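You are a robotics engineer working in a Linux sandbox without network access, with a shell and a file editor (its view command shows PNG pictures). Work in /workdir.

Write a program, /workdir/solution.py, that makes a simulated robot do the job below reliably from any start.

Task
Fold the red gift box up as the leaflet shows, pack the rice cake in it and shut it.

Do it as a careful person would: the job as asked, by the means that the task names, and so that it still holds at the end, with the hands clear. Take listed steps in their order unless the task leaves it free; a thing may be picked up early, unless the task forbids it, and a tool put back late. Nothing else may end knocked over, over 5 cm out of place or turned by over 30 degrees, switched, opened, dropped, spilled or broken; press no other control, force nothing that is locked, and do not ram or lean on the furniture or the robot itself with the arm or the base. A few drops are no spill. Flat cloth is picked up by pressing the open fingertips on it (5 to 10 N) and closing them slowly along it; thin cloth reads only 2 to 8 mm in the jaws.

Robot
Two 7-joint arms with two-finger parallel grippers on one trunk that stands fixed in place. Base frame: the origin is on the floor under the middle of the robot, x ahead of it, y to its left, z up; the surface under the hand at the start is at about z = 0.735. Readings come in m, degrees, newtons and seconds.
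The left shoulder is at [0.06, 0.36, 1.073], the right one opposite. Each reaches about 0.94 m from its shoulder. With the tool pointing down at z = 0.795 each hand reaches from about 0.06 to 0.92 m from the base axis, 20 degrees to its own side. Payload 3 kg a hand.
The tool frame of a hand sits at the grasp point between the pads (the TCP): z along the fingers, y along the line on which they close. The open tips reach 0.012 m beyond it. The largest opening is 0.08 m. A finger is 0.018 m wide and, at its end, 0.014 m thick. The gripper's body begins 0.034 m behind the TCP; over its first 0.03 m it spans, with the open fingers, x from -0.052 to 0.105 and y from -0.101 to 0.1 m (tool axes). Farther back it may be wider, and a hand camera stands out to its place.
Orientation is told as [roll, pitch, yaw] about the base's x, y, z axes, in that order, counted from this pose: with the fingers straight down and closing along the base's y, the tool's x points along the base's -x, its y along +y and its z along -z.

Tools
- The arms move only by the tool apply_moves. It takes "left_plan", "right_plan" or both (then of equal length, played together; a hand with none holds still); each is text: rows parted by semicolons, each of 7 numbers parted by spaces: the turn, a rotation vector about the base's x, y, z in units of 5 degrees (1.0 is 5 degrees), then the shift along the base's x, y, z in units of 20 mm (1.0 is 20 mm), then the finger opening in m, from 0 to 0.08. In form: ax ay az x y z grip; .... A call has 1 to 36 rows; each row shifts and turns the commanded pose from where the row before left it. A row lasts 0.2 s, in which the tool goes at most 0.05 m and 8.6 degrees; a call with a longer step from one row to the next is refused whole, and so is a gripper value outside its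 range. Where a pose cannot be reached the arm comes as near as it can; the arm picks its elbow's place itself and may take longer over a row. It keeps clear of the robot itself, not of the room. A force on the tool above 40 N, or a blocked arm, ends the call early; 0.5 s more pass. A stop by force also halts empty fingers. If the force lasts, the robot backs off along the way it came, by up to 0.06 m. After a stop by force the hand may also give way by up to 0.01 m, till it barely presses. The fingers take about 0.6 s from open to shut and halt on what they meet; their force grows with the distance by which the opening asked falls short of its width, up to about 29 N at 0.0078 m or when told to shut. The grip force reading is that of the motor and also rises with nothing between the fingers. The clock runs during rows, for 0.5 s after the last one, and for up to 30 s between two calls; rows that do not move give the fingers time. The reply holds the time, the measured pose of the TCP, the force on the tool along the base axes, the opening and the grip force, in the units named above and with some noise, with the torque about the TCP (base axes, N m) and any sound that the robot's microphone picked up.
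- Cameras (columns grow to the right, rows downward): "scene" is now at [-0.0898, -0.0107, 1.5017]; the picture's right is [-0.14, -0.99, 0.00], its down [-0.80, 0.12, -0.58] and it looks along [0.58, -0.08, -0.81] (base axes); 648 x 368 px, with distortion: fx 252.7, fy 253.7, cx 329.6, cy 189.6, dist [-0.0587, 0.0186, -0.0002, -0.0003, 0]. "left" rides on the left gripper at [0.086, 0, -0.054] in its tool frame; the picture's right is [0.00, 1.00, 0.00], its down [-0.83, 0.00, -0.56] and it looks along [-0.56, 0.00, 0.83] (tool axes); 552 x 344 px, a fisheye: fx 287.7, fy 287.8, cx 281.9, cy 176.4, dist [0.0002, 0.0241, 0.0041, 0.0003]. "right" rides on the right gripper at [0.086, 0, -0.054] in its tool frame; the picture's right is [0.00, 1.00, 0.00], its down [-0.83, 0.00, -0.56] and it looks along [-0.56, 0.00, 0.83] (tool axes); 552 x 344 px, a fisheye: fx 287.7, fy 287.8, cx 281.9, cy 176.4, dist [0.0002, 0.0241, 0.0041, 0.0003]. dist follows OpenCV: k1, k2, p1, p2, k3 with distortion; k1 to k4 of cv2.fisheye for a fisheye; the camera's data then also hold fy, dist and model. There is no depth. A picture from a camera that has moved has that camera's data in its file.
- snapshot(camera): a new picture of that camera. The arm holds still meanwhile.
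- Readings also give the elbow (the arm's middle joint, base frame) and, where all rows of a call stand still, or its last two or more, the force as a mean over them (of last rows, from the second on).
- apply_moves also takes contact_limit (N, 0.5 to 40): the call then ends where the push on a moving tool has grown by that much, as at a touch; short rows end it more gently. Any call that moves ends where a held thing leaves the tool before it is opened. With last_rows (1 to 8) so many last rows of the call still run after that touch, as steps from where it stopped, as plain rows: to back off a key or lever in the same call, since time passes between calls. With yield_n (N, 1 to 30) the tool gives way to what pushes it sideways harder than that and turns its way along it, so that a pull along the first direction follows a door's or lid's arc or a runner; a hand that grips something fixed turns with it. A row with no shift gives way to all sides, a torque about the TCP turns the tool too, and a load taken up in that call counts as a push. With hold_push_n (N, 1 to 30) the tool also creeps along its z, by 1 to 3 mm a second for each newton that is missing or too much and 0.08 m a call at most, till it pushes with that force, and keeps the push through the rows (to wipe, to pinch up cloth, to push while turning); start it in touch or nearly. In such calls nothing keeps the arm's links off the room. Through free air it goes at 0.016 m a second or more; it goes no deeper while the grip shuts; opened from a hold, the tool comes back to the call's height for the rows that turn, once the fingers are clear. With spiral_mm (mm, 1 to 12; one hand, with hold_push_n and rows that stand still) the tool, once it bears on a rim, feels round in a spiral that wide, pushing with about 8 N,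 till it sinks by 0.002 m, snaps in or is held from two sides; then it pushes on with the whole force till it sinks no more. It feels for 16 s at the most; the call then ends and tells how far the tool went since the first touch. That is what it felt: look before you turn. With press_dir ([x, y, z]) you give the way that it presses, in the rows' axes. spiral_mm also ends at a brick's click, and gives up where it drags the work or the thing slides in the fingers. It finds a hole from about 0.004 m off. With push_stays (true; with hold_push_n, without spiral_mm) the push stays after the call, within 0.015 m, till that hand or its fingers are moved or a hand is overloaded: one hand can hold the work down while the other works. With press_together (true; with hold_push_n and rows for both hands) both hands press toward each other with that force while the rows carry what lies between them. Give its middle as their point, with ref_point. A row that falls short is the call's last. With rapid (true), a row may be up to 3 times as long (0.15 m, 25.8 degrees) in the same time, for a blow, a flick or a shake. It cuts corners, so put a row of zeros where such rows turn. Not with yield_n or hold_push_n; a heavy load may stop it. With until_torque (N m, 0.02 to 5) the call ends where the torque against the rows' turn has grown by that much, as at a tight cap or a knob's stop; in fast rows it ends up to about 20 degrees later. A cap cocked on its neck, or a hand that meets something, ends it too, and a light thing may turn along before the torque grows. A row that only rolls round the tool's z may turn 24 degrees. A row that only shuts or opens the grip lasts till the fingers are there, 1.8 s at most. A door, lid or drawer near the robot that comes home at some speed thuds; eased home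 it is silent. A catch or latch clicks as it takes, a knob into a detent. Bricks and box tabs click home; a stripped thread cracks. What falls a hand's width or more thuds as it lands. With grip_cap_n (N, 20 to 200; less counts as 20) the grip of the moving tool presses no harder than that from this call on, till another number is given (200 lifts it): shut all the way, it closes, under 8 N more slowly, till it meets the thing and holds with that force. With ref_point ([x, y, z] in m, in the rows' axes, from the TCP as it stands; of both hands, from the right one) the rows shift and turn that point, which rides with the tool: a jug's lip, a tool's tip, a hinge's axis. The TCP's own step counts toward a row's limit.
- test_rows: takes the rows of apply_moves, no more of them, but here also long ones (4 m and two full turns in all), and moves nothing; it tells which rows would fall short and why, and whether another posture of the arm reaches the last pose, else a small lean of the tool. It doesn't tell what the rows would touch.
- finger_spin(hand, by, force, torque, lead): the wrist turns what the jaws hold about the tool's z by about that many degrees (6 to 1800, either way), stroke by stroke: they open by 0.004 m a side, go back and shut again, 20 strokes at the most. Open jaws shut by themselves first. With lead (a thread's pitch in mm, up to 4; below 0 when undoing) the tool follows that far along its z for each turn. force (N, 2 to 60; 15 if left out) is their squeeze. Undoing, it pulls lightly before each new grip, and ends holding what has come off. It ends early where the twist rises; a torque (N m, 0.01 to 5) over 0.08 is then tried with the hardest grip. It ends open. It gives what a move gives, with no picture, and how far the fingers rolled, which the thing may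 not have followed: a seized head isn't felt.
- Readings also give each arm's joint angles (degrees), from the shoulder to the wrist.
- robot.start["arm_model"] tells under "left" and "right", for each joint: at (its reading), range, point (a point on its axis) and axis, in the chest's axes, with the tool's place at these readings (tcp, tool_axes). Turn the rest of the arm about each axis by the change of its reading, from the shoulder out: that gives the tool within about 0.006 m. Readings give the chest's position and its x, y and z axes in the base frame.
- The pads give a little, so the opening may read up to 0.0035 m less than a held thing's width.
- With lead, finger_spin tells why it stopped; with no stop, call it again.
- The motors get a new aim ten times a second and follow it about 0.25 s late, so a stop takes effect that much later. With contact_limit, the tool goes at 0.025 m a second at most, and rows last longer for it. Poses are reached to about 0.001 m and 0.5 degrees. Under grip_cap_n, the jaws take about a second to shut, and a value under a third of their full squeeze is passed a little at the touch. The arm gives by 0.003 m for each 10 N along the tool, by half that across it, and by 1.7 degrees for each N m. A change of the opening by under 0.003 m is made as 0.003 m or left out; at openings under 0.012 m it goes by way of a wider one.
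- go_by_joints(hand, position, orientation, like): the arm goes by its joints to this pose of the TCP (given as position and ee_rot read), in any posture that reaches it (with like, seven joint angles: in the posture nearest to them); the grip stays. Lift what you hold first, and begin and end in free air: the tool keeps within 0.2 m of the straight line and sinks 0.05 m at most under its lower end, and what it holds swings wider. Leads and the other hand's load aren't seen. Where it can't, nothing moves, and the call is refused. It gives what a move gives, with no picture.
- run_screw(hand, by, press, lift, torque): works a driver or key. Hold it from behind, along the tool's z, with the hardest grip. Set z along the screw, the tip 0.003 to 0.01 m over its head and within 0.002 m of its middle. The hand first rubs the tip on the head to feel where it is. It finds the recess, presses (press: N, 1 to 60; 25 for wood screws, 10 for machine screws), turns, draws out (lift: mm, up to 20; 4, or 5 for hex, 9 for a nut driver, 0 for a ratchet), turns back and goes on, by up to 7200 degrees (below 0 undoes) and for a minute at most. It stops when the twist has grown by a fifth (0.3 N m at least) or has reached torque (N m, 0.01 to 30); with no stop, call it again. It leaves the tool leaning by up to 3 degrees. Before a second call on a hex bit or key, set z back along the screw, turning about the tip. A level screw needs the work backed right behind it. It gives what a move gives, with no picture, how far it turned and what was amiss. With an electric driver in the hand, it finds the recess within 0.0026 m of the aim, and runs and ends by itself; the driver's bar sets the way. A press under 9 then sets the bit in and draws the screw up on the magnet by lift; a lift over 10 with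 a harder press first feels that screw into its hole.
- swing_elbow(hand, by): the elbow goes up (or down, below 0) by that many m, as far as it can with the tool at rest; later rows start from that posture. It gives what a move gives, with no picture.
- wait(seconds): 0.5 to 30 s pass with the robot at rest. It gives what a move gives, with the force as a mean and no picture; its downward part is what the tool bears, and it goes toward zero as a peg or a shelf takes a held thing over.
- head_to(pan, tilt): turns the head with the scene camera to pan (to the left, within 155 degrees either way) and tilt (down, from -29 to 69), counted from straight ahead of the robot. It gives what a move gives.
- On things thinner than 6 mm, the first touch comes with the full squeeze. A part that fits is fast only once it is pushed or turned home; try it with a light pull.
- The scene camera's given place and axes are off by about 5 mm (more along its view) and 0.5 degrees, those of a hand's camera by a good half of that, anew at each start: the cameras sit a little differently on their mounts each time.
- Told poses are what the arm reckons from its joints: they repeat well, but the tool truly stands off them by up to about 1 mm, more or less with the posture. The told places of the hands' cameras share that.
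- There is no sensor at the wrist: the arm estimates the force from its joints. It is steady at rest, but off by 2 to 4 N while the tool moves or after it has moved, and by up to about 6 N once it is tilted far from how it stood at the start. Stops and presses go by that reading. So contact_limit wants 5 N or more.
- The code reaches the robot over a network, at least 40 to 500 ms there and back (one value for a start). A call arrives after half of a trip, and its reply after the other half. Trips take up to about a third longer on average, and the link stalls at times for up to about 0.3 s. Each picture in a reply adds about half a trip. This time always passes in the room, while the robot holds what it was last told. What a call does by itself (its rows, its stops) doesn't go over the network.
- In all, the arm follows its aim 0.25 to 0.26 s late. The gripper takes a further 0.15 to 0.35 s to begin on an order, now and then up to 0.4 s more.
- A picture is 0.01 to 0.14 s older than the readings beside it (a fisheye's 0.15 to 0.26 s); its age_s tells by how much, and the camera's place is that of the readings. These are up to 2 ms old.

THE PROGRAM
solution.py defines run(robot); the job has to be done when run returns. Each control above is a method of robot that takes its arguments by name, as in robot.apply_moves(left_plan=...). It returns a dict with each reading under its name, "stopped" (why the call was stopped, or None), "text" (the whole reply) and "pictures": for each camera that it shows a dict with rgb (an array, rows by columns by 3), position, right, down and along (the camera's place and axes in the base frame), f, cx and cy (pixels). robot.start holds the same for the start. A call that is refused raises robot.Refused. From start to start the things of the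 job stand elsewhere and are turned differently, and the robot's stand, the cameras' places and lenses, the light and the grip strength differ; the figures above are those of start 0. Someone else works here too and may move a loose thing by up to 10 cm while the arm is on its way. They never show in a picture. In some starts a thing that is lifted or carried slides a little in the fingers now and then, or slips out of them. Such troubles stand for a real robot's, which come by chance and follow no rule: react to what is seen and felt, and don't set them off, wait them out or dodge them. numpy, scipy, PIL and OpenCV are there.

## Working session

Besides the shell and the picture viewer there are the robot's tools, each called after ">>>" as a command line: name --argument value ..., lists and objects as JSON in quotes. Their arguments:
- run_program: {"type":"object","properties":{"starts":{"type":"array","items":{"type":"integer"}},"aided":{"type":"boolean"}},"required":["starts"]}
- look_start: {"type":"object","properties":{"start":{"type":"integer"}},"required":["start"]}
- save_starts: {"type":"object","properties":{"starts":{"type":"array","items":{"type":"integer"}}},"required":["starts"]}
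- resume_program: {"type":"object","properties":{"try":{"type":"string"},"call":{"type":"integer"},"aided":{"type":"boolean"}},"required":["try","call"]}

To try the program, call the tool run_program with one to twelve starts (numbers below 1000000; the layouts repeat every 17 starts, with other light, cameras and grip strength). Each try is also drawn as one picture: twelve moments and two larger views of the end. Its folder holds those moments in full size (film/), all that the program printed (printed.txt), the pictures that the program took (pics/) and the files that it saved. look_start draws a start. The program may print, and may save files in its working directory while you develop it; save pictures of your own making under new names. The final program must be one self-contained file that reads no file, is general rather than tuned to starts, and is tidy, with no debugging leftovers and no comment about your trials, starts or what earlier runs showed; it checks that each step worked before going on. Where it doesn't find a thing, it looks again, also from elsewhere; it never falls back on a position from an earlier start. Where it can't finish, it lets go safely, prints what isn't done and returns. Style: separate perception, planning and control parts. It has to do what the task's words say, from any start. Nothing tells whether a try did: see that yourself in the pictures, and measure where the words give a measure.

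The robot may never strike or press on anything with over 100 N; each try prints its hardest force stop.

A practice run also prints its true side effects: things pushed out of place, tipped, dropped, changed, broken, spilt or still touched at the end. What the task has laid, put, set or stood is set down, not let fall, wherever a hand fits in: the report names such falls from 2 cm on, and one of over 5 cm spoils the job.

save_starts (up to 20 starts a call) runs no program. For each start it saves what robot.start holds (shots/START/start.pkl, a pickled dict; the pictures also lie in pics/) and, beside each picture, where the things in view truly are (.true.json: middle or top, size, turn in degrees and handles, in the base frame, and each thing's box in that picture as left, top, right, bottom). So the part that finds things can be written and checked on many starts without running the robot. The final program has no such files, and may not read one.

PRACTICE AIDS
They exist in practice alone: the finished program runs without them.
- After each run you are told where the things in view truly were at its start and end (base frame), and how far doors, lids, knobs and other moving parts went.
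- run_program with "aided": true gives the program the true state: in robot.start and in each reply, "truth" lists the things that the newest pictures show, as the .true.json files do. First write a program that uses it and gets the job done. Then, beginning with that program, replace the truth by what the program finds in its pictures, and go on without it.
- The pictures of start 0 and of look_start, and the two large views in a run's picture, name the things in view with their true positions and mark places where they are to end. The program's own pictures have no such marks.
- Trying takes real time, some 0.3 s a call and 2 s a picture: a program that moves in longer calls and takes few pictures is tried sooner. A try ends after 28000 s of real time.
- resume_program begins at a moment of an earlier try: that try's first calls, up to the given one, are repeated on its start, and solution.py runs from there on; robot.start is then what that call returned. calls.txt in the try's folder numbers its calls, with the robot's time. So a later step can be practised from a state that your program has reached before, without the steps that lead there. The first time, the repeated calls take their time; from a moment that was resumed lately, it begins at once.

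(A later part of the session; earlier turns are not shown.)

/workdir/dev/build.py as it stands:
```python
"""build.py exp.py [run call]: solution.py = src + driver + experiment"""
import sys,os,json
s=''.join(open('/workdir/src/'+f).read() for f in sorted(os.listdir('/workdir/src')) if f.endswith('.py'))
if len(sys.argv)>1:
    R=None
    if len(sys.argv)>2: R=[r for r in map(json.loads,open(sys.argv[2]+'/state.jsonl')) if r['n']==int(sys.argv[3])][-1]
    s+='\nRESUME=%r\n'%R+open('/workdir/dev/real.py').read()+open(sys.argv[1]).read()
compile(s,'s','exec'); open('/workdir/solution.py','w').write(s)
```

```bash
cd /workdir; cat dev/model.py
```

```text
"""Rough offline model (own measurements) of the blank and two floating hands, with the robot's call interface."""
import numpy as np, mujoco, pickle, json, cv2, copy
from scipy.spatial.transform import Rotation as Rot
from scipy.spatial import ConvexHull
import sys; sys.path.insert(0,'/workdir/dev')
from kin import Arm
R0=np.diag([-1.,1,-1])
def V(a): return ' '.join('%.6f'%v for v in np.ravel(a))
def prism(poly,z0,z1): return [(x,y,z) for x,y in poly for z in (z0,z1)]
def rectp(u0,u1,v0,v1): return [(u0,v0),(u1,v0),(u1,v1),(u0,v1)]
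def panels():
    P={'floor':(None,None,None,rectp(-46.5,46.5,-98.3,98.3),0)}
    P['F']=('floor',(-46.5,0),(0,1),rectp(-105,-46.5,-95,95),190)
    P['B']=('floor',(46.5,0),(0,-1),rectp(46.5,105.3,-95,95),190)
    P['Lid']=('B',(105.3,0),(0,-1),rectp(105.3,195.1,-87,87),174)
    t=[(195.1,82),(225,82),(234,80),(241,75),(245.5,67),(247,59)]
    P['T']=('Lid',(195.1,0),(0,-1),t+[(u,-v) for u,v in t],164)
    for n,s in (('l',1),('r',-1)):
        ear=[(49.5,95),(49.5,132),(52.5,135),(86.5,135),(102.8,111),(102.8,95)]
        P[n+'fe']=('F',(-76,95*s),(s,0),[(-u,v*s) for u,v in ear],55)
        P[n+'be']=('B',(76,95*s),(s,0),[(u,v*s) for u,v in ear],55)
        P[n+'w']=('Lid',(150,87*s),(s,0),[(u,v*s) for u,v in [(108,87),(110,99),(116,110),(125,120),(136,128),(148,134),(170,134),(187,87)]],79)
        P[n+'o']=('floor',(0,98.3*s),(s,0),[(u,v*s) for u,v in [(-46,98.3),(46,98.3),(47.3,157.4),(-47.3,157.4)]],93)
        P[n+'t']=(n+'o',(0,157.4*s),(s,0),rectp(-45.5,45.5,157.4*s,164.2*s),86)
        P[n+'i']=(n+'t',(0,164.2*s),(s,0),[(u,v*s) for u,v in [(-43,164.2),(43,164.2),(40.5,221.5),(-40.5,221.5)]],86)
    return P
LONG={'F':'front wall','B':'back wall','Lid':'lid','T':'tuck flap'}
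for n,w in (('l','left'),('r','right')):
    LONG.update({n+'fe':w+' front ear',n+'be':w+' back ear',n+'w':w+' lid wing',n+'o':w+' outer wall',n+'t':w+' wall top',n+'i':w+' inner wall'})
def cyl(r,z0,z1,n=12): return [(r*np.cos(a),r*np.sin(a),z) for a in np.arange(n)*2*np.pi/n for z in (z0,z1)]
def boxv(x,y,z): return [(a,b,c) for a in x for b in y for c in z]
HAND={'body':boxv((-17,17),(-97,97),(-34,))+boxv((-20,20),(-101,101),(-39,))+boxv((-21,21),(-97,97),(-95,))+cyl(32,-93,-107),
      'black':boxv((-52,-28),(-17,17),(-48,-88)),
      'cam':[(96+a*0.83-c*0.56*0,b,-60+c) for a,b,c in boxv((-12,12),(-11,11),(-13,15))],
      'stalk':boxv((25,),(-4.5,4.5),(-86,-95))+boxv((88,),(-4.5,4.5),(-60,-69)),
      'l7':cyl(44,-107,-250)}
def finger(s):
    tip=[(x,y*s,z) for x,z in [(-9,-6),(9,-6),(-9,8.5),(9,8.5),(-8,11),(8,11),(-5.5,12.2),(5.5,12.2)] for y in (1.2,14 if z<9 else 13)]
    sh=boxv((-9,9),(7*s,14*s),(-3.5,))+boxv((-10.5,10.5),(11*s,24.5*s),(-21,))+boxv((-10.5,10.5),(11*s,25.5*s),(-34,))
    return {'tip':tip,'shank':sh,'pad':boxv((-8.5,8.5),(0,6*s),(-6,11.6))}
class Refused(Exception): pass
class Model:
    Refused=Refused
    def __init__(s,start=0,mu=0.45,my=1.5,seed=0,noise=0.0,arms=True,imp="0.95 0.99",heavy=3,ref=0.005,muf=float(__import__('os').environ.get('MUF',1.0))):
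        s.rng=np.random.default_rng(seed); s.noise=noise; s.use_arms=arms
        D=pickle.load(open('/workdir/shots/%d/start.pkl'%start,'rb')); th={}
        for c in ('scene','left','right'):
            for t in json.load(open('/workdir/shots/%d/pics/000_%s.true.json'%(start,c)))['things']: th[t['name']]=t
        b=th['red gift box']; s.O=np.array([*b['centre'][:2],0.744]); s.yaw=b['yaw']+90; ck=th['rice cake']
        s.P=P=panels(); s.mesh={}
        def mesh(n,v): s.mesh[n]=np.array(v,float)/1000; return n
        def body(n):
            par,piv,ax,poly,w=P[n]; o=np.array(piv if piv else (0,0),float); po=np.array(P[par][1] if par and P[par][1] else (0,0),float)
            mesh(n,prism(np.array(poly)-o,-1.4,1.4))
            if par: x='<body gravcomp="GC" name="%s" pos="%s 0"><joint name="%s" axis="%s 0" range="-140 140" armature="2e-6" damping="%g" frictionloss="%g"/>'%(n,V((o-po)/1000),n,V(ax),w*2e-5,w*my*1e-3*0.06)
            else: x='<body gravcomp="GC" name="floor" pos="%s" euler="0 0 %g"><freejoint/>'%(V(s.O+[0,0,0.0014]),s.yaw)
            x+='<geom name="%s" type="mesh" mesh="%s" density="DENS" contype="1" conaffinity="7" friction="MUC 0.003 0.0001"/>'%(n,n)
            return x+''.join(body(k) for k in P if P[k][0]==n)+'</body>'
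        X=body('floor'); act=''; eq=''
        for h in ('left','right'):
            c=h[0].upper()
            X+='<body name="%s" gravcomp="1"><inertial pos="0 0 0" mass="2" diaginertia=".02 .02 .02"/>'%h
            for i,a in enumerate(np.eye(3)):
                X+='<joint name="%s%d" type="slide" axis="%s" damping="130"/>'%(c,i,V(a)); act+='<position joint="%s%d" kp="3000"/>'%(c,i)
            for i,a in enumerate(np.eye(3)[::-1]):
                X+='<joint name="%s%d" axis="%s" damping="1.6"/>'%(c,i+3,V(a)); act+='<position joint="%s%d" kp="34"/>'%(c,i+3)
            X+='<body name="%stool" quat="0 0 1 0" gravcomp="1">'%c
            for k,v in HAND.items(): X+='<geom name="%s" type="mesh" mesh="%s" mass="0.001" contype="2" conaffinity="4"/>'%(c+k,mesh(c+k,v))
            for sg,nm in ((1,'+'),(-1,'-')):
                X+='<body name="%sf%s" gravcomp="1"><joint name="%sf%s" type="slide" axis="0 %d 0" range="0 0.04" damping="40" armature="0.2"/>'%(c,nm,c,nm,sg)
                for k,v in finger(sg).items(): X+='<geom name="%s" type="mesh" mesh="%s" mass="0.01" contype="2" conaffinity="4" condim="4" friction="%g 0.003 0.0001"/>'%(c+k+nm,mesh(c+k+nm,v),muf)
                X+='</body>'
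            X+='</body></body>'; act+='<position joint="%sf+" kp="15000" forcerange="-64 64"/>'%c; eq+='<joint joint1="%sf+" joint2="%sf-" solref="0.004 1" solimp="0.99 0.999 0.001"/>'%(c,c)
        st={'board':boxv((-125,495),(-275,275),(-9,0)),'table':boxv((-165,560),(-700,600),(-40,-9)),'leaf':boxv((267,271),(-210,210),(0,))+boxv((458,462),(-210,210),(265,))}
        X+='<body name="env" pos="%s" euler="0 0 %g">'%(V(s.O),s.yaw)+''.join('<geom name="%s" type="mesh" mesh="%s" contype="5" conaffinity="0" priority="1"/>'%(k,mesh(k,v)) for k,v in st.items())+'</body>'
        cake=[(x,23*k*np.cos(a),20.5*k*np.sin(a)) for x,k in ((-71,.55),(-62,1),(62,1),(71,.55)) for a in (np.arange(12)+.5)*np.pi/6]
        X+='<body name="cake" pos="%s" euler="0 0 %g"><freejoint/><geom name="cake" type="mesh" mesh="%s" mass="0.28" contype="1" conaffinity="1"/><geom name="core" type="mesh" mesh="%s" mass="0.001" contype="4" conaffinity="0"/></body>'%(V(np.array(ck['centre'])+[0,0,.002]),ck['yaw'],mesh('cake',cake),mesh('core',boxv((-70,70),(-18.5,18.5),(-9,9))+boxv((-70,70),(-8,8),(-19,19))))
        xml='<mujoco><option timestep="0.002" integrator="implicitfast" cone="elliptic" impratio="10"/><default><geom friction="%g 0.003 0.0001" solref="0.004 1" solimp="%s 0.001"/><joint solreflimit="0.004 1" solreffriction="0.004 1" solimpfriction="0.99 0.999 0.001"/></default><asset>%s</asset><worldbody>%s</worldbody><equality>%s</equality><actuator>%s</actuator></mujoco>'%(mu,imp,''.join('<mesh name="%s" vertex="%s"/>'%(k,V(v)) for k,v in s.mesh.items()),X,eq,act)
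        xml=xml.replace('MUC',__import__('os').environ.get('MUC','0.6')).replace('GC',str(1-1/heavy)).replace('DENS',str(165*heavy)).replace('0.0001" solref="0.004 1"','0.0001" solref="%g 1"'%ref)
        import re
        for k,v in s.mesh.items():
            if k in('floor','F','B','Lid','lo','ro','lt','rt','board','table') or 'pad' in k:
                xml=xml.replace('type="mesh" mesh="%s"'%k,'type="box" pos="%s" size="%s"'%(V((v.max(0)+v.min(0))/2),V(np.ptp(v,axis=0)/2)))
        s.m=m=mujoco.MjModel.from_xml_string(xml); s.d=d=mujoco.MjData(m)
        s.names=[k for k in P if k!='floor']; s.jid=np.array([m.joint(k).id for k in s.names]); s.qa=m.jnt_qposadr[s.jid]
        s.My=np.array([P[k][4] for k in s.names])*my*1e-3; s.mx=np.zeros(len(s.names)); s.mn=s.mx.copy(); s.creep=s.mx.copy(); s.latched=set()
        s.cmd={}; s.gap={}; s.arm={}; s.q={}; s.off={}; s.aim={}
        for i,h in enumerate(('left','right')):
            s.cmd[h]=(np.array(D[h+'_position']),Rot.from_euler('xyz',D[h+'_ee_rot'],degrees=True).as_matrix()); s.gap[h]=0.08; s.off[h]=np.zeros(3)
            c=s.coords(h,*s.cmd[h],np.zeros(6)); a=m.jnt_qposadr[m.joint(h[0].upper()+'0').id]; d.qpos[a:a+6]=c; d.qpos[a+6:a+8]=0.04
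            d.ctrl[7*i:7*i+7]=[*c,0.04]; s.arm[h]=Arm(h); s.q[h]=np.radians(D[h+'_joint angles'])
        s.gn=[m.geom(i).name for i in range(m.ngeom)]; s.log={}; s.frames=[]; s.heard=[]; s.notes=[]
        s.tris={k:(v,ConvexHull(v).simplices) for k,v in s.mesh.items()}
        s.advance(0.5); s.start=s.reply(None); s.start['arm_model']=D['arm_model']; s.start['chest position']=D['chest position']; s.start['chest axes']=D['chest axes']
    def coords(s,h,p,R,prev):
        e=Rot.from_matrix(R).as_euler('ZYX'); e[0]+=np.round((prev[3]-e[0])/2/np.pi)*2*np.pi
        return np.r_[p+s.off[h],e]
    def creases(s,dt):
        th=np.degrees(s.d.qpos[s.qa]); s.mx=np.maximum(s.mx,np.abs(th)); r=s.creep
        r=np.where(th>11,np.maximum(r,np.minimum(0.55*(th-11),71)),r); r=np.where(th<-11,np.minimum(r,0.55*(th+11)),r)
        r=np.where(r>0,np.minimum(r,th+21),np.maximum(r,np.minimum(th-21,0))); s.creep=r; rest=r.copy()
        d0=np.maximum(11,0.5*(0.45*s.mx+6)); dl=np.abs(th-r)+1e-3
        k=s.My*np.tanh(dl/d0)/np.radians(dl)
        for n in 'lr':
            ix=[s.names.index(n+c) for c in 'oti']
            if n not in s.latched and abs(th[ix[0]]-90)<10 and th[ix[1]]+th[ix[2]]>177: s.latched.add(n); s.heard.append('click')
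            if n in s.latched: rest[ix]=90; k[ix]=3
        for w in 'FB':
            j=s.m.joint(w); s.m.dof_frictionloss[j.dofadr[0]]=(0.017+0.15*len(s.latched)); a=th[s.names.index(w)]
            lock=any(th[s.names.index(n+'o')]>85 and th[s.names.index(n+'t')]>70 for n in 'lr')
            s.m.jnt_range[j.id,0]=np.radians(78 if lock and a>75.5 else -140)
        s.m.qpos_spring[s.qa]=np.radians(rest); s.m.jnt_stiffness[s.jid]=k
    def force(s,h):
        i=0 if h=='left' else 7; a=s.m.jnt_qposadr[s.m.joint(h[0].upper()+'0').id]; v=s.m.jnt_dofadr[s.m.joint(h[0].upper()+'0').id]
        return s.d.qfrc_constraint[v:v+3].copy()
    def advance(s,t,path=None,limit=None):
        d=s.d; f6=np.zeros(6); n=int(round(t/0.02)); f0={h:s.force(h) for h in s.cmd}
        for j in range(n):
            if path:
                for i,h in enumerate(('left','right')):
                    if h in path:
                        a,b,g=path[h]; d.ctrl[7*i:7*i+6]=a+(b-a)*(j+1)/n; s.gap[h]=g
            for i,h in enumerate(('left','right')):
                g=s.gap[h]/2 if s.gap[h]>0 else -0.005; d.ctrl[7*i+6]+=np.clip(g-d.ctrl[7*i+6],-0.0013,0.0013)
            s.creases(0.02); mujoco.mj_step(s.m,d,10)
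            tot={}
            for k in range(d.ncon):
                a,b=sorted((s.gn[d.contact.geom1[k]].replace('pad','tip'),s.gn[d.contact.geom2[k]].replace('pad','tip')))
                if 'board' in (a,b) and (a in s.P or b in s.P or 'cake' in (a,b)) or (a,b)==('cake','table'): continue
                mujoco.mj_contactForce(s.m,d,k,f6); tot[a+'/'+b]=tot.get(a+'/'+b,0)+f6[0]
            for k,v in tot.items(): s.log[k]=max(s.log.get(k,0),v)
            for h in s.cmd:
                f=s.force(h)
                if path and np.linalg.norm(f)>40 and np.linalg.norm(f0[h])<=40: return 'force on the tool passed its limit (%s hand)'%h
                if path and limit and h in path and np.linalg.norm(f-f0[h])>limit: return 'contact (%s hand)'%h
    def pose(s,h):
        b=s.d.body(h); return b.xpos-s.off[h],b.xmat.reshape(3,3).copy()
    def capsules(s,h):
        p,R,P,A=s.arm[h].fk(s.q[h]); w=P[4]; top=p-R[:,2]*0.207
        return [(P[0],P[2],.07),(P[2],P[3],.07),(P[3],P[3]+(w-P[3])*.45,.065),(P[3]+(w-P[3])*.45+A[5]*.05,w+A[5]*.07,.045),(w-A[5]*.0,w+A[5]*.08,.052),(w,top,.052),(top-R[:,2]*.01,p-R[:,2]*.14,.046)]
    def track(s):
        for h in s.cmd:
            if not s.use_arms: continue
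            a=s.arm[h]; p,R=s.cmd[h]; q=s.q[h]
            q,e=a.ik(p,R@R0,q,30); s.q[h]=q
            if e>1e-3: s.log['!reach'+h[0]]=max(s.log.get('!reach'+h[0],0),e*1000)
            mg=np.degrees(np.minimum(q-a.rng[:,0],a.rng[:,1]-q))
            if mg.min()<3: s.log['!q%d%s'%(mg.argmin()+1,h[0])]=1
        G=[[s.m.geom(c+k).id for k in ['body','black','cam','l7','shank+','shank-']] for c in 'LR']
        if np.linalg.norm(s.cmd['left'][0]-s.cmd['right'][0])<0.45:
            dist,i,j=min((mujoco.mj_geomDistance(s.m,s.d,i,j,0.03,None),i,j) for i in G[0] for j in G[1])
            if dist<0.012 and dist!=0: k='!'+s.gn[i]+'/'+s.gn[j]; s.log[k]=min(s.log.get(k,99),dist*1000)
        if s.use_arms:
            t=np.linspace(0,1,7)[:,None]; S=[]
            for h in s.cmd:
                C=s.capsules(h); S.append((np.vstack([a+(b-a)*t for a,b,r in C]),np.repeat([r for a,b,r in C],7)))
            dist=(np.linalg.norm(S[0][0][:,None]-S[1][0][None],axis=2)-S[0][1][:,None]-S[1][1][None]).min()
            if dist<0.015: s.log['!arms']=min(s.log.get('!arms',99),dist*1000)
            B=Rot.from_euler('z',s.yaw,degrees=True).as_matrix()
            for h,(pts,r) in zip('lr',S):
                L=(pts-s.O)@B; e=np.clip((L[:,0]-.267)*.585+L[:,2]*.811,0,.327)
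                dd=np.sqrt((L[:,0]-.267-e*.585)**2+(L[:,2]-e*.811)**2+np.clip(np.abs(L[:,1])-.21,0,None)**2)-r
                if dd.min()<0.012: s.log['!leaf'+h]=min(s.log.get('!leaf'+h,99),dd.min()*1000)
    def apply_moves(s,left_plan=None,right_plan=None,contact_limit=None,**kw):
        s.log={}; s.heard=[]; rows={h:[np.array(r.split(),float) for r in p.split(';')] for h,p in (('left',left_plan),('right',right_plan)) if p}
        n=len(next(iter(rows.values()))); assert n<=36 and all(len(r)==n for r in rows.values()); stop=None; k3=3 if kw.get('rapid') else 1
        for h in rows:
            for r in rows[h]:
                if np.linalg.norm(r[:3])*5>8.6*k3 or np.linalg.norm(r[3:6])*20>50*k3 or not 0<=r[6]<=0.08: raise Refused('step too long %s'%r)
        for k in range(n):
            path={}; T=0.2
            for h in rows:
                r=rows[h][k]; i=0 if h=='left' else 7; p,R=s.cmd[h]
                s.cmd[h]=(p+r[3:6]*.02,Rot.from_rotvec(r[:3]*5,degrees=True).as_matrix()@R)
                if s.noise: w=min(1,np.linalg.norm(r[3:6])*20/60); s.off[h]=s.off[h]*np.sqrt(1-w)+np.sqrt(w)*s.rng.normal(0,s.noise/1000,3)
                path[h]=(s.d.ctrl[i:i+6].copy(),s.coords(h,*s.cmd[h],s.d.ctrl[i:i+6]),r[6])
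                if contact_limit: T=max(T,np.linalg.norm(r[3:6])*.02/.025)
            if all(np.abs(rows[h][k][:6]).max()<1e-6 for h in rows): T=max([T]+[abs(rows[h][k][6]-s.gap[h])/.13+.1 for h in rows])
            stop=s.advance(T,path,contact_limit)
            if stop:
                stop='stopped in row %d: %s'%(k+1,stop)
                for h in rows:
                    i=0 if h=='left' else 7; s.cmd[h]=s.pose(h); s.d.ctrl[i:i+6]=s.coords(h,*s.cmd[h],s.d.ctrl[i:i+6])
                break
            s.track()
            if s.film: s.frames.append(s.shapes())
        s.advance(0.3); s.d.time+=0.5
        return s.reply(stop)
    film=False
    def go_by_joints(s,hand,position,orientation,like):
        s.log={}; a=s.arm[hand]; q0=s.q[hand]; i=0 if hand=='left' else 7
        q1,e=a.ik(np.array(position),Rot.from_euler('xyz',orientation,degrees=True).as_matrix()@R0,np.radians(like))
        if e>1e-3: raise Refused('no posture')
        for w in np.linspace(0,1,13)[1:]:
            q=q0+w*(q1-q0); p,R,_,_=a.fk(q); s.cmd[hand]=(p,R@R0); s.q[hand]=q
            s.advance(0.2,{hand:(s.d.ctrl[i:i+6].copy(),s.coords(hand,*s.cmd[hand],s.d.ctrl[i:i+6]),s.gap[hand])}); s.track()
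        s.advance(0.3); s.d.time+=0.6; s.log['HOP'+hand[0]]=1
        return s.reply(None)
    def swing_elbow(s,hand,by):
        s.log={}; a=s.arm[hand]; q=s.q[hand]; p,R=s.cmd[hand]; z0=a.fk(q)[2][3,2]
        for _ in range(300):
            pp,RR,P,A=a.fk(q); J=np.vstack([np.cross(A,pp-P).T,A.T]); n=np.linalg.svd(J)[2][-1]; dz=(np.cross(A[:3],P[3]-P[:3])[:,2]*n[:3]).sum(); need=z0+by-P[3,2]
            if abs(need)<1e-3: break
            q=a.ik(p,R@R0,q+n*np.clip(need/dz,-.03,.03))[0]
        s.q[hand]=q; s.track(); s.advance(0.1); s.d.time+=1.4; s.log['HS'+hand[0]]=1
        return s.reply(None)
    def wait(s,seconds): s.log={}; s.advance(seconds); return s.reply(None)
    def snapshot(s,camera): s.log={}; s.d.time+=0.1; r=s.reply(None); r['pictures']={camera:{'rgb':np.zeros((4,4,3),np.uint8)}}; return r
    def head_to(s,**k): s.d.time+=1; return s.reply(None)
    def reply(s,stop):
        r={'stopped':stop,'time_s':s.d.time,'pictures':{}}
        for i,h in enumerate(('left','right')):
            p,R=s.pose(h); a=s.m.jnt_qposadr[s.m.joint(h[0].upper()+'f+').id]
            r.update({h+'_position':p.tolist(),h+'_ee_rot':Rot.from_matrix(R).as_euler('xyz',degrees=True).tolist(),h+'_force':s.force(h).tolist(),h+'_finger_gap':float(s.d.qpos[a:a+2].sum()),h+'_grip_force':abs(s.d.actuator_force[7*i+6])/2,h+'_joint angles':np.degrees(s.q[h]).tolist()})
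        T=[]
        for b,n,o in (('floor','red gift box',-90),('cake','rice cake',0)):
            M=s.d.body(b).xmat.reshape(3,3); T.append({'name':n,'centre':s.d.body(b).xpos.tolist(),'yaw':np.degrees(np.arctan2(M[1,0],M[0,0]))+o,'tilt':round(np.degrees(np.arccos(min(1,M[2,2]))))})
        r['truth']=T+[{'name':'red gift box '+LONG[k],'now':np.degrees(s.d.qpos[a])} for k,a in zip(s.names,s.qa)]
        r['text']='model: '+' '.join('%s=%.0f'%kv for kv in sorted(s.log.items()) if kv[1]>0.3 or kv[0][0]=='!')+(' heard: a click' if s.heard else '')
        return r
    def shapes(s):
        out=[]
        for k,(v,tr) in s.tris.items():
            b=s.d.body(s.m.geom(k).bodyid[0]); out.append((k,v@b.xmat.reshape(3,3).T+b.xpos,tr))
        return out
    def view(s,shapes,az,el,c=(0,0,.06),W=420,H=330,scale=800):
        a,e=np.radians([az+s.yaw,el]); f=np.array([np.cos(a)*np.cos(e),np.sin(a)*np.cos(e),-np.sin(e)]); r=np.array([np.sin(a),-np.cos(a),0]); dn=np.cross(f,r)
        C=s.d.body('floor').xpos+Rot.from_euler('z',s.yaw,degrees=True).apply(c); im=np.full((H,W,3),235,np.uint8); zb=np.full((H,W),9.,np.float32); idb=np.zeros((H,W),np.int16)
        for gi,(k,v,tr) in enumerate(shapes):
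            col=(60,60,220) if k in s.P else (60,170,60) if k=='cake' else (140,190,220) if k=='board' else (90,110,150) if k=='table' else (240,240,240) if k=='leaf' else (70,70,70) if k[1:4] in('pad','tip','bla','cam','sta') else (240,200,170) if k[0]=='L' else (170,230,240)
            if k[1:] in('fe','be','w','i') or k=='T': col=(110,120,250)
            q=(v-C)@np.array([r,dn,f]).T; px=q[:,:2]*scale+[W/2,H/2]
            for t in tr:
                n=np.cross(q[t[1]]-q[t[0]],q[t[2]]-q[t[0]]); n/=np.linalg.norm(n)+1e-15
                if n@(q[t[0]]-q.mean(0))<0: n=-n
                if n[2]>-0.01: continue
                x0,y0=np.clip(np.floor(px[t].min(0)).astype(int),0,[W,H]); x1,y1=np.clip(np.ceil(px[t].max(0)).astype(int)+1,0,[W,H])
                if x1<=x0 or y1<=y0: continue
                mk=np.zeros((y1-y0,x1-x0),np.uint8); cv2.fillConvexPoly(mk,np.round((px[t]-[x0,y0])*16).astype(np.int32),1,shift=4)
                z=q[t[0],2]-(n[0]*(np.arange(x0,x1)[None]-px[t[0],0])+n[1]*(np.arange(y0,y1)[:,None]-px[t[0],1]))/scale/n[2]; z=np.clip(z,q[t,2].min(),q[t,2].max())
                mk=(mk>0)&(z<zb[y0:y1,x0:x1]); zb[y0:y1,x0:x1][mk]=z[mk]; idb[y0:y1,x0:x1][mk]=gi+1
                im[y0:y1,x0:x1][mk]=np.array(col)*(0.55+0.45*abs(n@[.3,.6,.74]))
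        im[1:,1:][(idb[1:,1:]!=idb[:-1,1:])|(idb[1:,1:]!=idb[1:,:-1])]=30
        return im
    def state(s): return copy.deepcopy({k:getattr(s,k) for k in('d','mx','mn','creep','latched','cmd','gap','q','off')})
    def restore(s,st):
        for k,v in copy.deepcopy(st).items(): setattr(s,k,v)
```

```bash
cd /workdir; python3 dev/build.py dev/r9.py
```

```text
(no output)
```

>>> run_program --starts '[5,8,12,16]' --aided true

```text
start 5: the program ran to its end; ended at 236 s after 115 calls; force stops 0; side effects: gift box flap is still touched; picture: runs/034_start5/film.png
truly, at the start (base frame, m): red gift box middle [0.464, -0.135, 0.745], turned -88.0 degrees; rice cake middle [0.605, 0.141, 0.765], turned 11.0 degrees; red gift box inside top [0.468, -0.135, 0.747], turned -88.0 degrees; red gift box left inner wall middle [0.457, 0.058, 0.745], turned to -0.0 degrees (shut 90.0, open 0.0); red gift box right inner wall middle [0.472, -0.328, 0.745], turned to -0.0 degrees (shut 90.0, open 0.0); red gift box right wall top middle [0.471, -0.296, 0.745], turned to -0.0 degrees (shut 90.0, open 0.0); red gift box right outer wall middle [0.469, -0.263, 0.745], turned to 0.0 degrees (shut 90.0, open 0.0); red gift box left wall top middle [0.458, 0.026, 0.745], turned to -0.0 degrees (shut 90.0, open 0.0); red gift box right front ear middle [0.394, -0.253, 0.745], turned to -0.0 degrees (shut 90.0, open 0.0); red gift box left back ear middle [0.534, -0.017, 0.745], turned to 0.0 degrees (shut 90.0, open 0.0); red gift box right back ear middle [0.543, -0.247, 0.745], turned to 0.0 degrees (shut 90.0, open 0.0); red gift box left lid wing middle [0.61, -0.021, 0.745], turned to 0.0 degrees (shut 90.0, open 0.0); red gift box left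 outer wall middle [0.459, -0.007, 0.745], turned to 0.0 degrees (shut 90.0, open 0.0); red gift box right lid wing middle [0.618, -0.237, 0.745], turned to 0.0 degrees (shut 90.0, open 0.0); red gift box front wall middle [0.389, -0.138, 0.745], turned to 0.0 degrees (shut 90.0, open 0.0); red gift box left front ear middle [0.385, -0.023, 0.745], turned to -0.0 degrees (shut 90.0, open 0.0)
truly, at the end (base frame, m): red gift box middle [0.297, -0.209, 0.748], turned -78.0 degrees; rice cake middle [0.602, 0.138, 0.765], turned 14.0 degrees; red gift box inside top [0.301, -0.208, 0.75], turned -78.0 degrees; red gift box tuck flap middle [0.46, -0.173, 0.871], turned to -16.9 degrees (shut 90.0, open 0.0); red gift box lid middle [0.408, -0.184, 0.825], turned to -5.4 degrees (shut 90.0, open 0.0); red gift box left lid wing middle [0.374, -0.096, 0.838], turned to 72.9 degrees (shut 90.0, open 0.0); red gift box right lid wing middle [0.43, -0.29, 0.826], turned to 0.1 degrees (shut 90.0, open 0.0); red gift box back wall middle [0.36, -0.195, 0.769], turned to 55.9 degrees (shut 90.0, open 0.0); red gift box right inner wall middle [0.327, -0.329, 0.811], turned to 54.4 degrees (shut 90.0, open 0.0); red gift box right back ear middle [0.366, -0.298, 0.78], turned to 68.6 degrees (shut 90.0, open 0.0); red gift box left back ear middle [0.323, -0.102, 0.779], turned to 77.9 degrees (shut 90.0, open 0.0); red gift box right wall top middle [0.33, -0.35, 0.789], turned to 47.4 degrees (shut 90.0, open 0.0); red gift box right outer wall middle [0.324, -0.328, 0.768], turned to 37.7 degrees (shut 90.0, open 0.0); red gift box left inner wall middle [0.277, -0.095, 0.805], turned to 62.1 degrees (shut 90.0, open 0.0); red gift box left outer wall middle [0.273,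 -0.091, 0.767], turned to 42.3 degrees (shut 90.0, open 0.0); red gift box left wall top middle [0.27, -0.069, 0.79], turned to 53.0 degrees (shut 90.0, open 0.0)
truly, parts that move: red gift box left inner wall turns from 90 (shut) to 0 (open) degrees: -0 at the start, -0 to 111.5 on the way, 62.1 at the end; red gift box right inner wall turns from 90 (shut) to 0 (open) degrees: -0 at the start, -0 to 94.3 on the way, 54.4 at the end; red gift box right wall top turns from 90 (shut) to 0 (open) degrees: -0 at the start, -0 to 92 on the way, 47.4 at the end; red gift box right outer wall turns from 90 (shut) to 0 (open) degrees: 0 at the start, 0 to 90.3 on the way, 37.7 at the end; red gift box left wall top turns from 90 (shut) to 0 (open) degrees: -0 at the start, -0.3 to 98 on the way, 53 at the end; red gift box right front ear turns from 90 (shut) to 0 (open) degrees: -0 at the start, -0 to 89.7 on the way, 71.6 at the end; red gift box left back ear turns from 90 (shut) to 0 (open) degrees: 0 at the start, 0 to 91.2 on the way, 77.9 at the end; red gift box right back ear turns from 90 (shut) to 0 (open) degrees: 0 at the start, -0.2 to 89.8 on the way, 68.6 at the end

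start 8: the program ran to its end; ended at 264 s after 120 calls; force stops 0; side effects: gift box lid is still touched; gift box flap is still touched; picture: runs/034_start8/film.png
truly, at the start (base frame, m): red gift box middle [0.432, -0.186, 0.745], turned -93.0 degrees; rice cake middle [0.484, 0.213, 0.756], turned 18.0 degrees; red gift box inside top [0.436, -0.186, 0.747], turned -93.0 degrees; red gift box right wall top middle [0.423, -0.346, 0.745], turned to -0.0 degrees (shut 90.0, open 0.0); red gift box right outer wall middle [0.424, -0.313, 0.745], turned to 0.0 degrees (shut 90.0, open 0.0); red gift box right inner wall middle [0.421, -0.378, 0.745], turned to -0.0 degrees (shut 90.0, open 0.0); red gift box right back ear middle [0.5, -0.305, 0.745], turned to 0.0 degrees (shut 90.0, open 0.0); red gift box right front ear middle [0.351, -0.296, 0.745], turned to -0.0 degrees (shut 90.0, open 0.0); red gift box right lid wing middle [0.575, -0.303, 0.745], turned to 0.0 degrees (shut 90.0, open 0.0); red gift box back wall middle [0.508, -0.19, 0.745], turned to -0.0 degrees (shut 90.0, open 0.0); red gift box front wall middle [0.357, -0.181, 0.745], turned to 0.0 degrees (shut 90.0, open 0.0); red gift box lid middle [0.582, -0.195, 0.745], turned to -0.0 degrees (shut 90.0, open 0.0); red gift box left lid wing middle [0.588, -0.087, 0.745], turned to 0.0 degrees (shut 90.0, open 0.0); gift box work board middle [0.617, -0.197, 0.739], turned -93.0 degrees; red gift box left inner wall middle [0.444, 0.007, 0.745], turned to -0.0 degrees (shut 90.0, open 0.0); red gift box left back ear middle [0.513, -0.075, 0.745], turned to 0.0 degrees (shut 90.0, open 0.0)
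truly, at the end (base frame, m): red gift box middle [0.507, -0.179, 0.745], turned -129.0 degrees; rice cake middle [0.513, -0.19, 0.767], turned 51.0 degrees; red gift box inside top [0.51, -0.181, 0.747], turned -129.0 degrees; red gift box tuck flap middle [0.498, -0.172, 0.888], turned to 71.2 degrees (shut 90.0, open 0.0); red gift box lid middle [0.53, -0.198, 0.847], turned to 18.4 degrees (shut 90.0, open 0.0); red gift box left lid wing middle [0.572, -0.115, 0.839], turned to 79.1 degrees (shut 90.0, open 0.0); red gift box front wall middle [0.47, -0.15, 0.775], turned to 89.4 degrees (shut 90.0, open 0.0); red gift box back wall middle [0.543, -0.208, 0.775], turned to 91.3 degrees (shut 90.0, open 0.0); red gift box left wall top middle [0.566, -0.105, 0.805], turned to 80.8 degrees (shut 90.0, open 0.0); red gift box right wall top middle [0.447, -0.253, 0.805], turned to 86.7 degrees (shut 90.0, open 0.0); red gift box right lid wing middle [0.462, -0.282, 0.846], turned to 1.4 degrees (shut 90.0, open 0.0); red gift box left inner wall middle [0.564, -0.108, 0.777], turned to 98.4 degrees (shut 90.0, open 0.0); red gift box left outer wall middle [0.569, -0.102, 0.775], turned to 89.6 degrees (shut 90.0, open 0.0); red gift box left front ear middle [0.546, -0.088, 0.774], turned to 89.4 degrees (shut 90.0, open 0.0); red gift box right outer wall middle [0.445, -0.256, 0.775], turned to 89.5 degrees (shut 90.0, open 0.0); gift box work board middle [0.617, -0.197, 0.739], turned -93.0 degrees
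truly, parts that move: red gift box right wall top turns from 90 (shut) to 0 (open) degrees: -0 at the start, -0 to 92.4 on the way, 86.7 at the end; red gift box right outer wall turns from 90 (shut) to 0 (open) degrees: 0 at the start, 0 to 90.4 on the way, 89.5 at the end; red gift box right inner wall turns from 90 (shut) to 0 (open) degrees: -0 at the start, -0 to 92.9 on the way, 92.6 at the end; red gift box right back ear turns from 90 (shut) to 0 (open) degrees: 0 at the start, -0.3 to 89.9 on the way, 89.4 at the end; red gift box right front ear turns from 90 (shut) to 0 (open) degrees: -0 at the start, -0 to 89.8 on the way, 89.4 at the end; red gift box right lid wing turns from 90 (shut) to 0 (open) degrees: 0 at the start, -0.7 to 2.1 on the way, 1.4 at the end; red gift box back wall turns from 90 (shut) to 0 (open) degrees: -0 at the start, -0 to 96.9 on the way, 91.3 at the end; red gift box front wall turns from 90 (shut) to 0 (open) degrees: 0 at the start, -0.8 to 89.4 on the way, 89.4 at the end

start 12: the program ran to its end; ended at 136 s after 60 calls; force stops 1, the hardest at 40 N; side effects: gift box right side is still touched; gift box right inner is still touched; gift box front is still touched; gift box left inner is still touched; picture: runs/034_start12/film.png
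truly, at the start (base frame, m): red gift box middle [0.437, -0.17, 0.745], turned -88.0 degrees; rice cake middle [0.479, 0.181, 0.756], turned -2.0 degrees; red gift box inside top [0.441, -0.17, 0.747], turned -88.0 degrees; red gift box right back ear middle [0.515, -0.282, 0.745], turned to 0.0 degrees (shut 90.0, open 0.0); red gift box right inner wall middle [0.443, -0.363, 0.745], turned to -0.0 degrees (shut 90.0, open 0.0); red gift box right wall top middle [0.442, -0.331, 0.745], turned to -0.0 degrees (shut 90.0, open 0.0); red gift box right outer wall middle [0.441, -0.298, 0.745], turned to 0.0 degrees (shut 90.0, open 0.0); red gift box right lid wing middle [0.59, -0.273, 0.745], turned to 0.0 degrees (shut 90.0, open 0.0); red gift box right front ear middle [0.366, -0.287, 0.745], turned to -0.0 degrees (shut 90.0, open 0.0); red gift box back wall middle [0.513, -0.167, 0.745], turned to -0.0 degrees (shut 90.0, open 0.0); red gift box lid middle [0.587, -0.165, 0.745], turned to -0.0 degrees (shut 90.0, open 0.0); gift box work board middle [0.622, -0.164, 0.739], turned -88.0 degrees; red gift box front wall middle [0.361, -0.173, 0.745], turned to 0.0 degrees (shut 90.0, open 0.0); red gift box tuck flap middle [0.658, -0.163, 0.745], turned to -0.0 degrees (shut 90.0, open 0.0); red gift box left lid wing middle [0.583, -0.057, 0.745], turned to 0.0 degrees (shut 90.0, open 0.0); gift box leaflet middle [0.8, -0.158, 0.877], turned -88.0 degrees
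truly, at the end (base frame, m): red gift box middle [0.461, -0.2, 0.746], turned -92.0 degrees; rice cake middle [0.479, 0.181, 0.756], turned -2.0 degrees; red gift box inside top [0.465, -0.201, 0.747], turned -92.0 degrees; red gift box right front ear middle [0.428, -0.294, 0.776], turned to 89.5 degrees (shut 90.0, open 0.0); red gift box right outer wall middle [0.458, -0.299, 0.776], turned to 90.0 degrees (shut 90.0, open 0.0); red gift box right inner wall middle [0.458, -0.292, 0.778], turned to 101.8 degrees (shut 90.0, open 0.0); red gift box right wall top middle [0.458, -0.295, 0.806], turned to 78.6 degrees (shut 90.0, open 0.0); red gift box left front ear middle [0.435, -0.104, 0.776], turned to 89.3 degrees (shut 90.0, open 0.0); red gift box left outer wall middle [0.464, -0.102, 0.775], turned to 89.4 degrees (shut 90.0, open 0.0); red gift box front wall middle [0.411, -0.199, 0.775], turned to 83.3 degrees (shut 90.0, open 0.0); red gift box left wall top middle [0.464, -0.105, 0.805], turned to 85.4 degrees (shut 90.0, open 0.0); red gift box left inner wall middle [0.463, -0.137, 0.805], turned to 5.6 degrees (shut 90.0, open 0.0); red gift box left back ear middle [0.495, -0.106, 0.776], turned to 89.3 degrees (shut 90.0, open 0.0); red gift box back wall middle [0.512, -0.202, 0.775], turned to 81.1 degrees (shut 90.0, open 0.0); red gift box lid middle [0.524, -0.202, 0.848], turned to -0.7 degrees (shut 90.0, open 0.0); red gift box left lid wing middle [0.528, -0.094, 0.848], turned to 0.0 degrees (shut 90.0, open 0.0)
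truly, parts that move: red gift box right back ear turns from 90 (shut) to 0 (open) degrees: 0 at the start, -0.2 to 89.9 on the way, 89.5 at the end; red gift box right inner wall turns from 90 (shut) to 0 (open) degrees: -0 at the start, -0 to 101.8 on the way, 101.8 at the end; red gift box right wall top turns from 90 (shut) to 0 (open) degrees: -0 at the start, -0 to 92 on the way, 78.6 at the end; red gift box right outer wall turns from 90 (shut) to 0 (open) degrees: 0 at the start, 0 to 90.4 on the way, 90 at the end; red gift box right lid wing turns from 90 (shut) to 0 (open) degrees: 0 at the start, 0 to 0.2 on the way, 0.2 at the end; red gift box right front ear turns from 90 (shut) to 0 (open) degrees: -0 at the start, -0 to 89.8 on the way, 89.5 at the end; red gift box back wall turns from 90 (shut) to 0 (open) degrees: -0 at the start, -0 to 97.7 on the way, 81.1 at the end; red gift box lid turns from 90 (shut) to 0 (open) degrees: -0 at the start, -0.9 to 4.2 on the way, -0.7 at the end

start 16: the program ran to its end; ended at 220 s after 106 calls; force stops 1, the hardest at 44 N; side effects: gift box lid is still touched; gift box flap is still touched; gift box right dust is still touched; picture: runs/034_start16/film.png
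truly, at the start (base frame, m): red gift box middle [0.476, -0.072, 0.745], turned -87.0 degrees; rice cake middle [0.621, 0.244, 0.761], turned -33.0 degrees; red gift box inside top [0.48, -0.071, 0.747], turned -87.0 degrees; red gift box right wall top middle [0.484, -0.232, 0.745], turned to -0.0 degrees (shut 90.0, open 0.0); red gift box right inner wall middle [0.485, -0.264, 0.745], turned to -0.0 degrees (shut 90.0, open 0.0); red gift box right outer wall middle [0.482, -0.199, 0.745], turned to -0.0 degrees (shut 90.0, open 0.0); red gift box right front ear middle [0.407, -0.19, 0.745], turned to -0.0 degrees (shut 90.0, open 0.0); red gift box right back ear middle [0.556, -0.183, 0.745], turned to 0.0 degrees (shut 90.0, open 0.0); red gift box left inner wall middle [0.467, 0.121, 0.745], turned to -0.0 degrees (shut 90.0, open 0.0); red gift box right lid wing middle [0.631, -0.173, 0.745], turned to 0.0 degrees (shut 90.0, open 0.0); red gift box front wall middle [0.4, -0.075, 0.745], turned to 0.0 degrees (shut 90.0, open 0.0); red gift box back wall middle [0.552, -0.068, 0.745], turned to -0.0 degrees (shut 90.0, open 0.0); red gift box left wall top middle [0.469, 0.089, 0.745], turned to -0.0 degrees (shut 90.0, open 0.0); red gift box left back ear middle [0.545, 0.047, 0.745], turned to 0.0 degrees (shut 90.0, open 0.0); red gift box left outer wall middle [0.47, 0.056, 0.745], turned to -0.0 degrees (shut 90.0, open 0.0); red gift box lid middle [0.626, -0.064, 0.745], turned to -0.0 degrees (shut 90.0, open 0.0)
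truly, at the end (base frame, m): red gift box middle [0.46, -0.109, 0.745], turned -83.0 degrees; rice cake middle [0.474, -0.109, 0.767], turned -81.0 degrees; red gift box inside top [0.464, -0.108, 0.747], turned -83.0 degrees; red gift box right lid wing middle [0.513, -0.211, 0.848], turned to -0.6 degrees (shut 90.0, open 0.0); red gift box tuck flap middle [0.482, -0.106, 0.916], turned to 3.0 degrees (shut 90.0, open 0.0); red gift box lid middle [0.5, -0.104, 0.848], turned to 18.3 degrees (shut 90.0, open 0.0); red gift box right inner wall middle [0.474, -0.233, 0.804], turned to 58.5 degrees (shut 90.0, open 0.0); red gift box right back ear middle [0.5, -0.204, 0.775], turned to 77.1 degrees (shut 90.0, open 0.0); red gift box left lid wing middle [0.487, 0.004, 0.847], turned to 1.1 degrees (shut 90.0, open 0.0); red gift box right outer wall middle [0.474, -0.23, 0.762], turned to 35.1 degrees (shut 90.0, open 0.0); red gift box right front ear middle [0.429, -0.215, 0.779], turned to 70.0 degrees (shut 90.0, open 0.0); red gift box back wall middle [0.508, -0.103, 0.775], turned to 85.4 degrees (shut 90.0, open 0.0); red gift box front wall middle [0.4, -0.116, 0.771], turned to 62.5 degrees (shut 90.0, open 0.0); red gift box left back ear middle [0.477, -0.008, 0.775], turned to 80.0 degrees (shut 90.0, open 0.0); red gift box left inner wall middle [0.446, 0.004, 0.803], turned to 65.0 degrees (shut 90.0, open 0.0); red gift box left wall top middle [0.443, 0.031, 0.789], turned to 50.9 degrees (shut 90.0, open 0.0)
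truly, parts that move: red gift box right wall top turns from 90 (shut) to 0 (open) degrees: -0 at the start, -0 to 92.4 on the way, 48.3 at the end; red gift box right inner wall turns from 90 (shut) to 0 (open) degrees: -0 at the start, -0 to 108.5 on the way, 58.5 at the end; red gift box right outer wall turns from 90 (shut) to 0 (open) degrees: -0 at the start, -0 to 90.4 on the way, 35.1 at the end; red gift box right front ear turns from 90 (shut) to 0 (open) degrees: -0 at the start, -0 to 89.8 on the way, 70 at the end; red gift box right back ear turns from 90 (shut) to 0 (open) degrees: 0 at the start, -0.1 to 89.8 on the way, 77.1 at the end; red gift box left inner wall turns from 90 (shut) to 0 (open) degrees: -0 at the start, -0 to 110.4 on the way, 65 at the end; red gift box right lid wing turns from 90 (shut) to 0 (open) degrees: 0 at the start, -13.2 to 0.9 on the way, -0.6 at the end; red gift box front wall turns from 90 (shut) to 0 (open) degrees: 0 at the start, -0.8 to 83.5 on the way, 62.5 at the end
```

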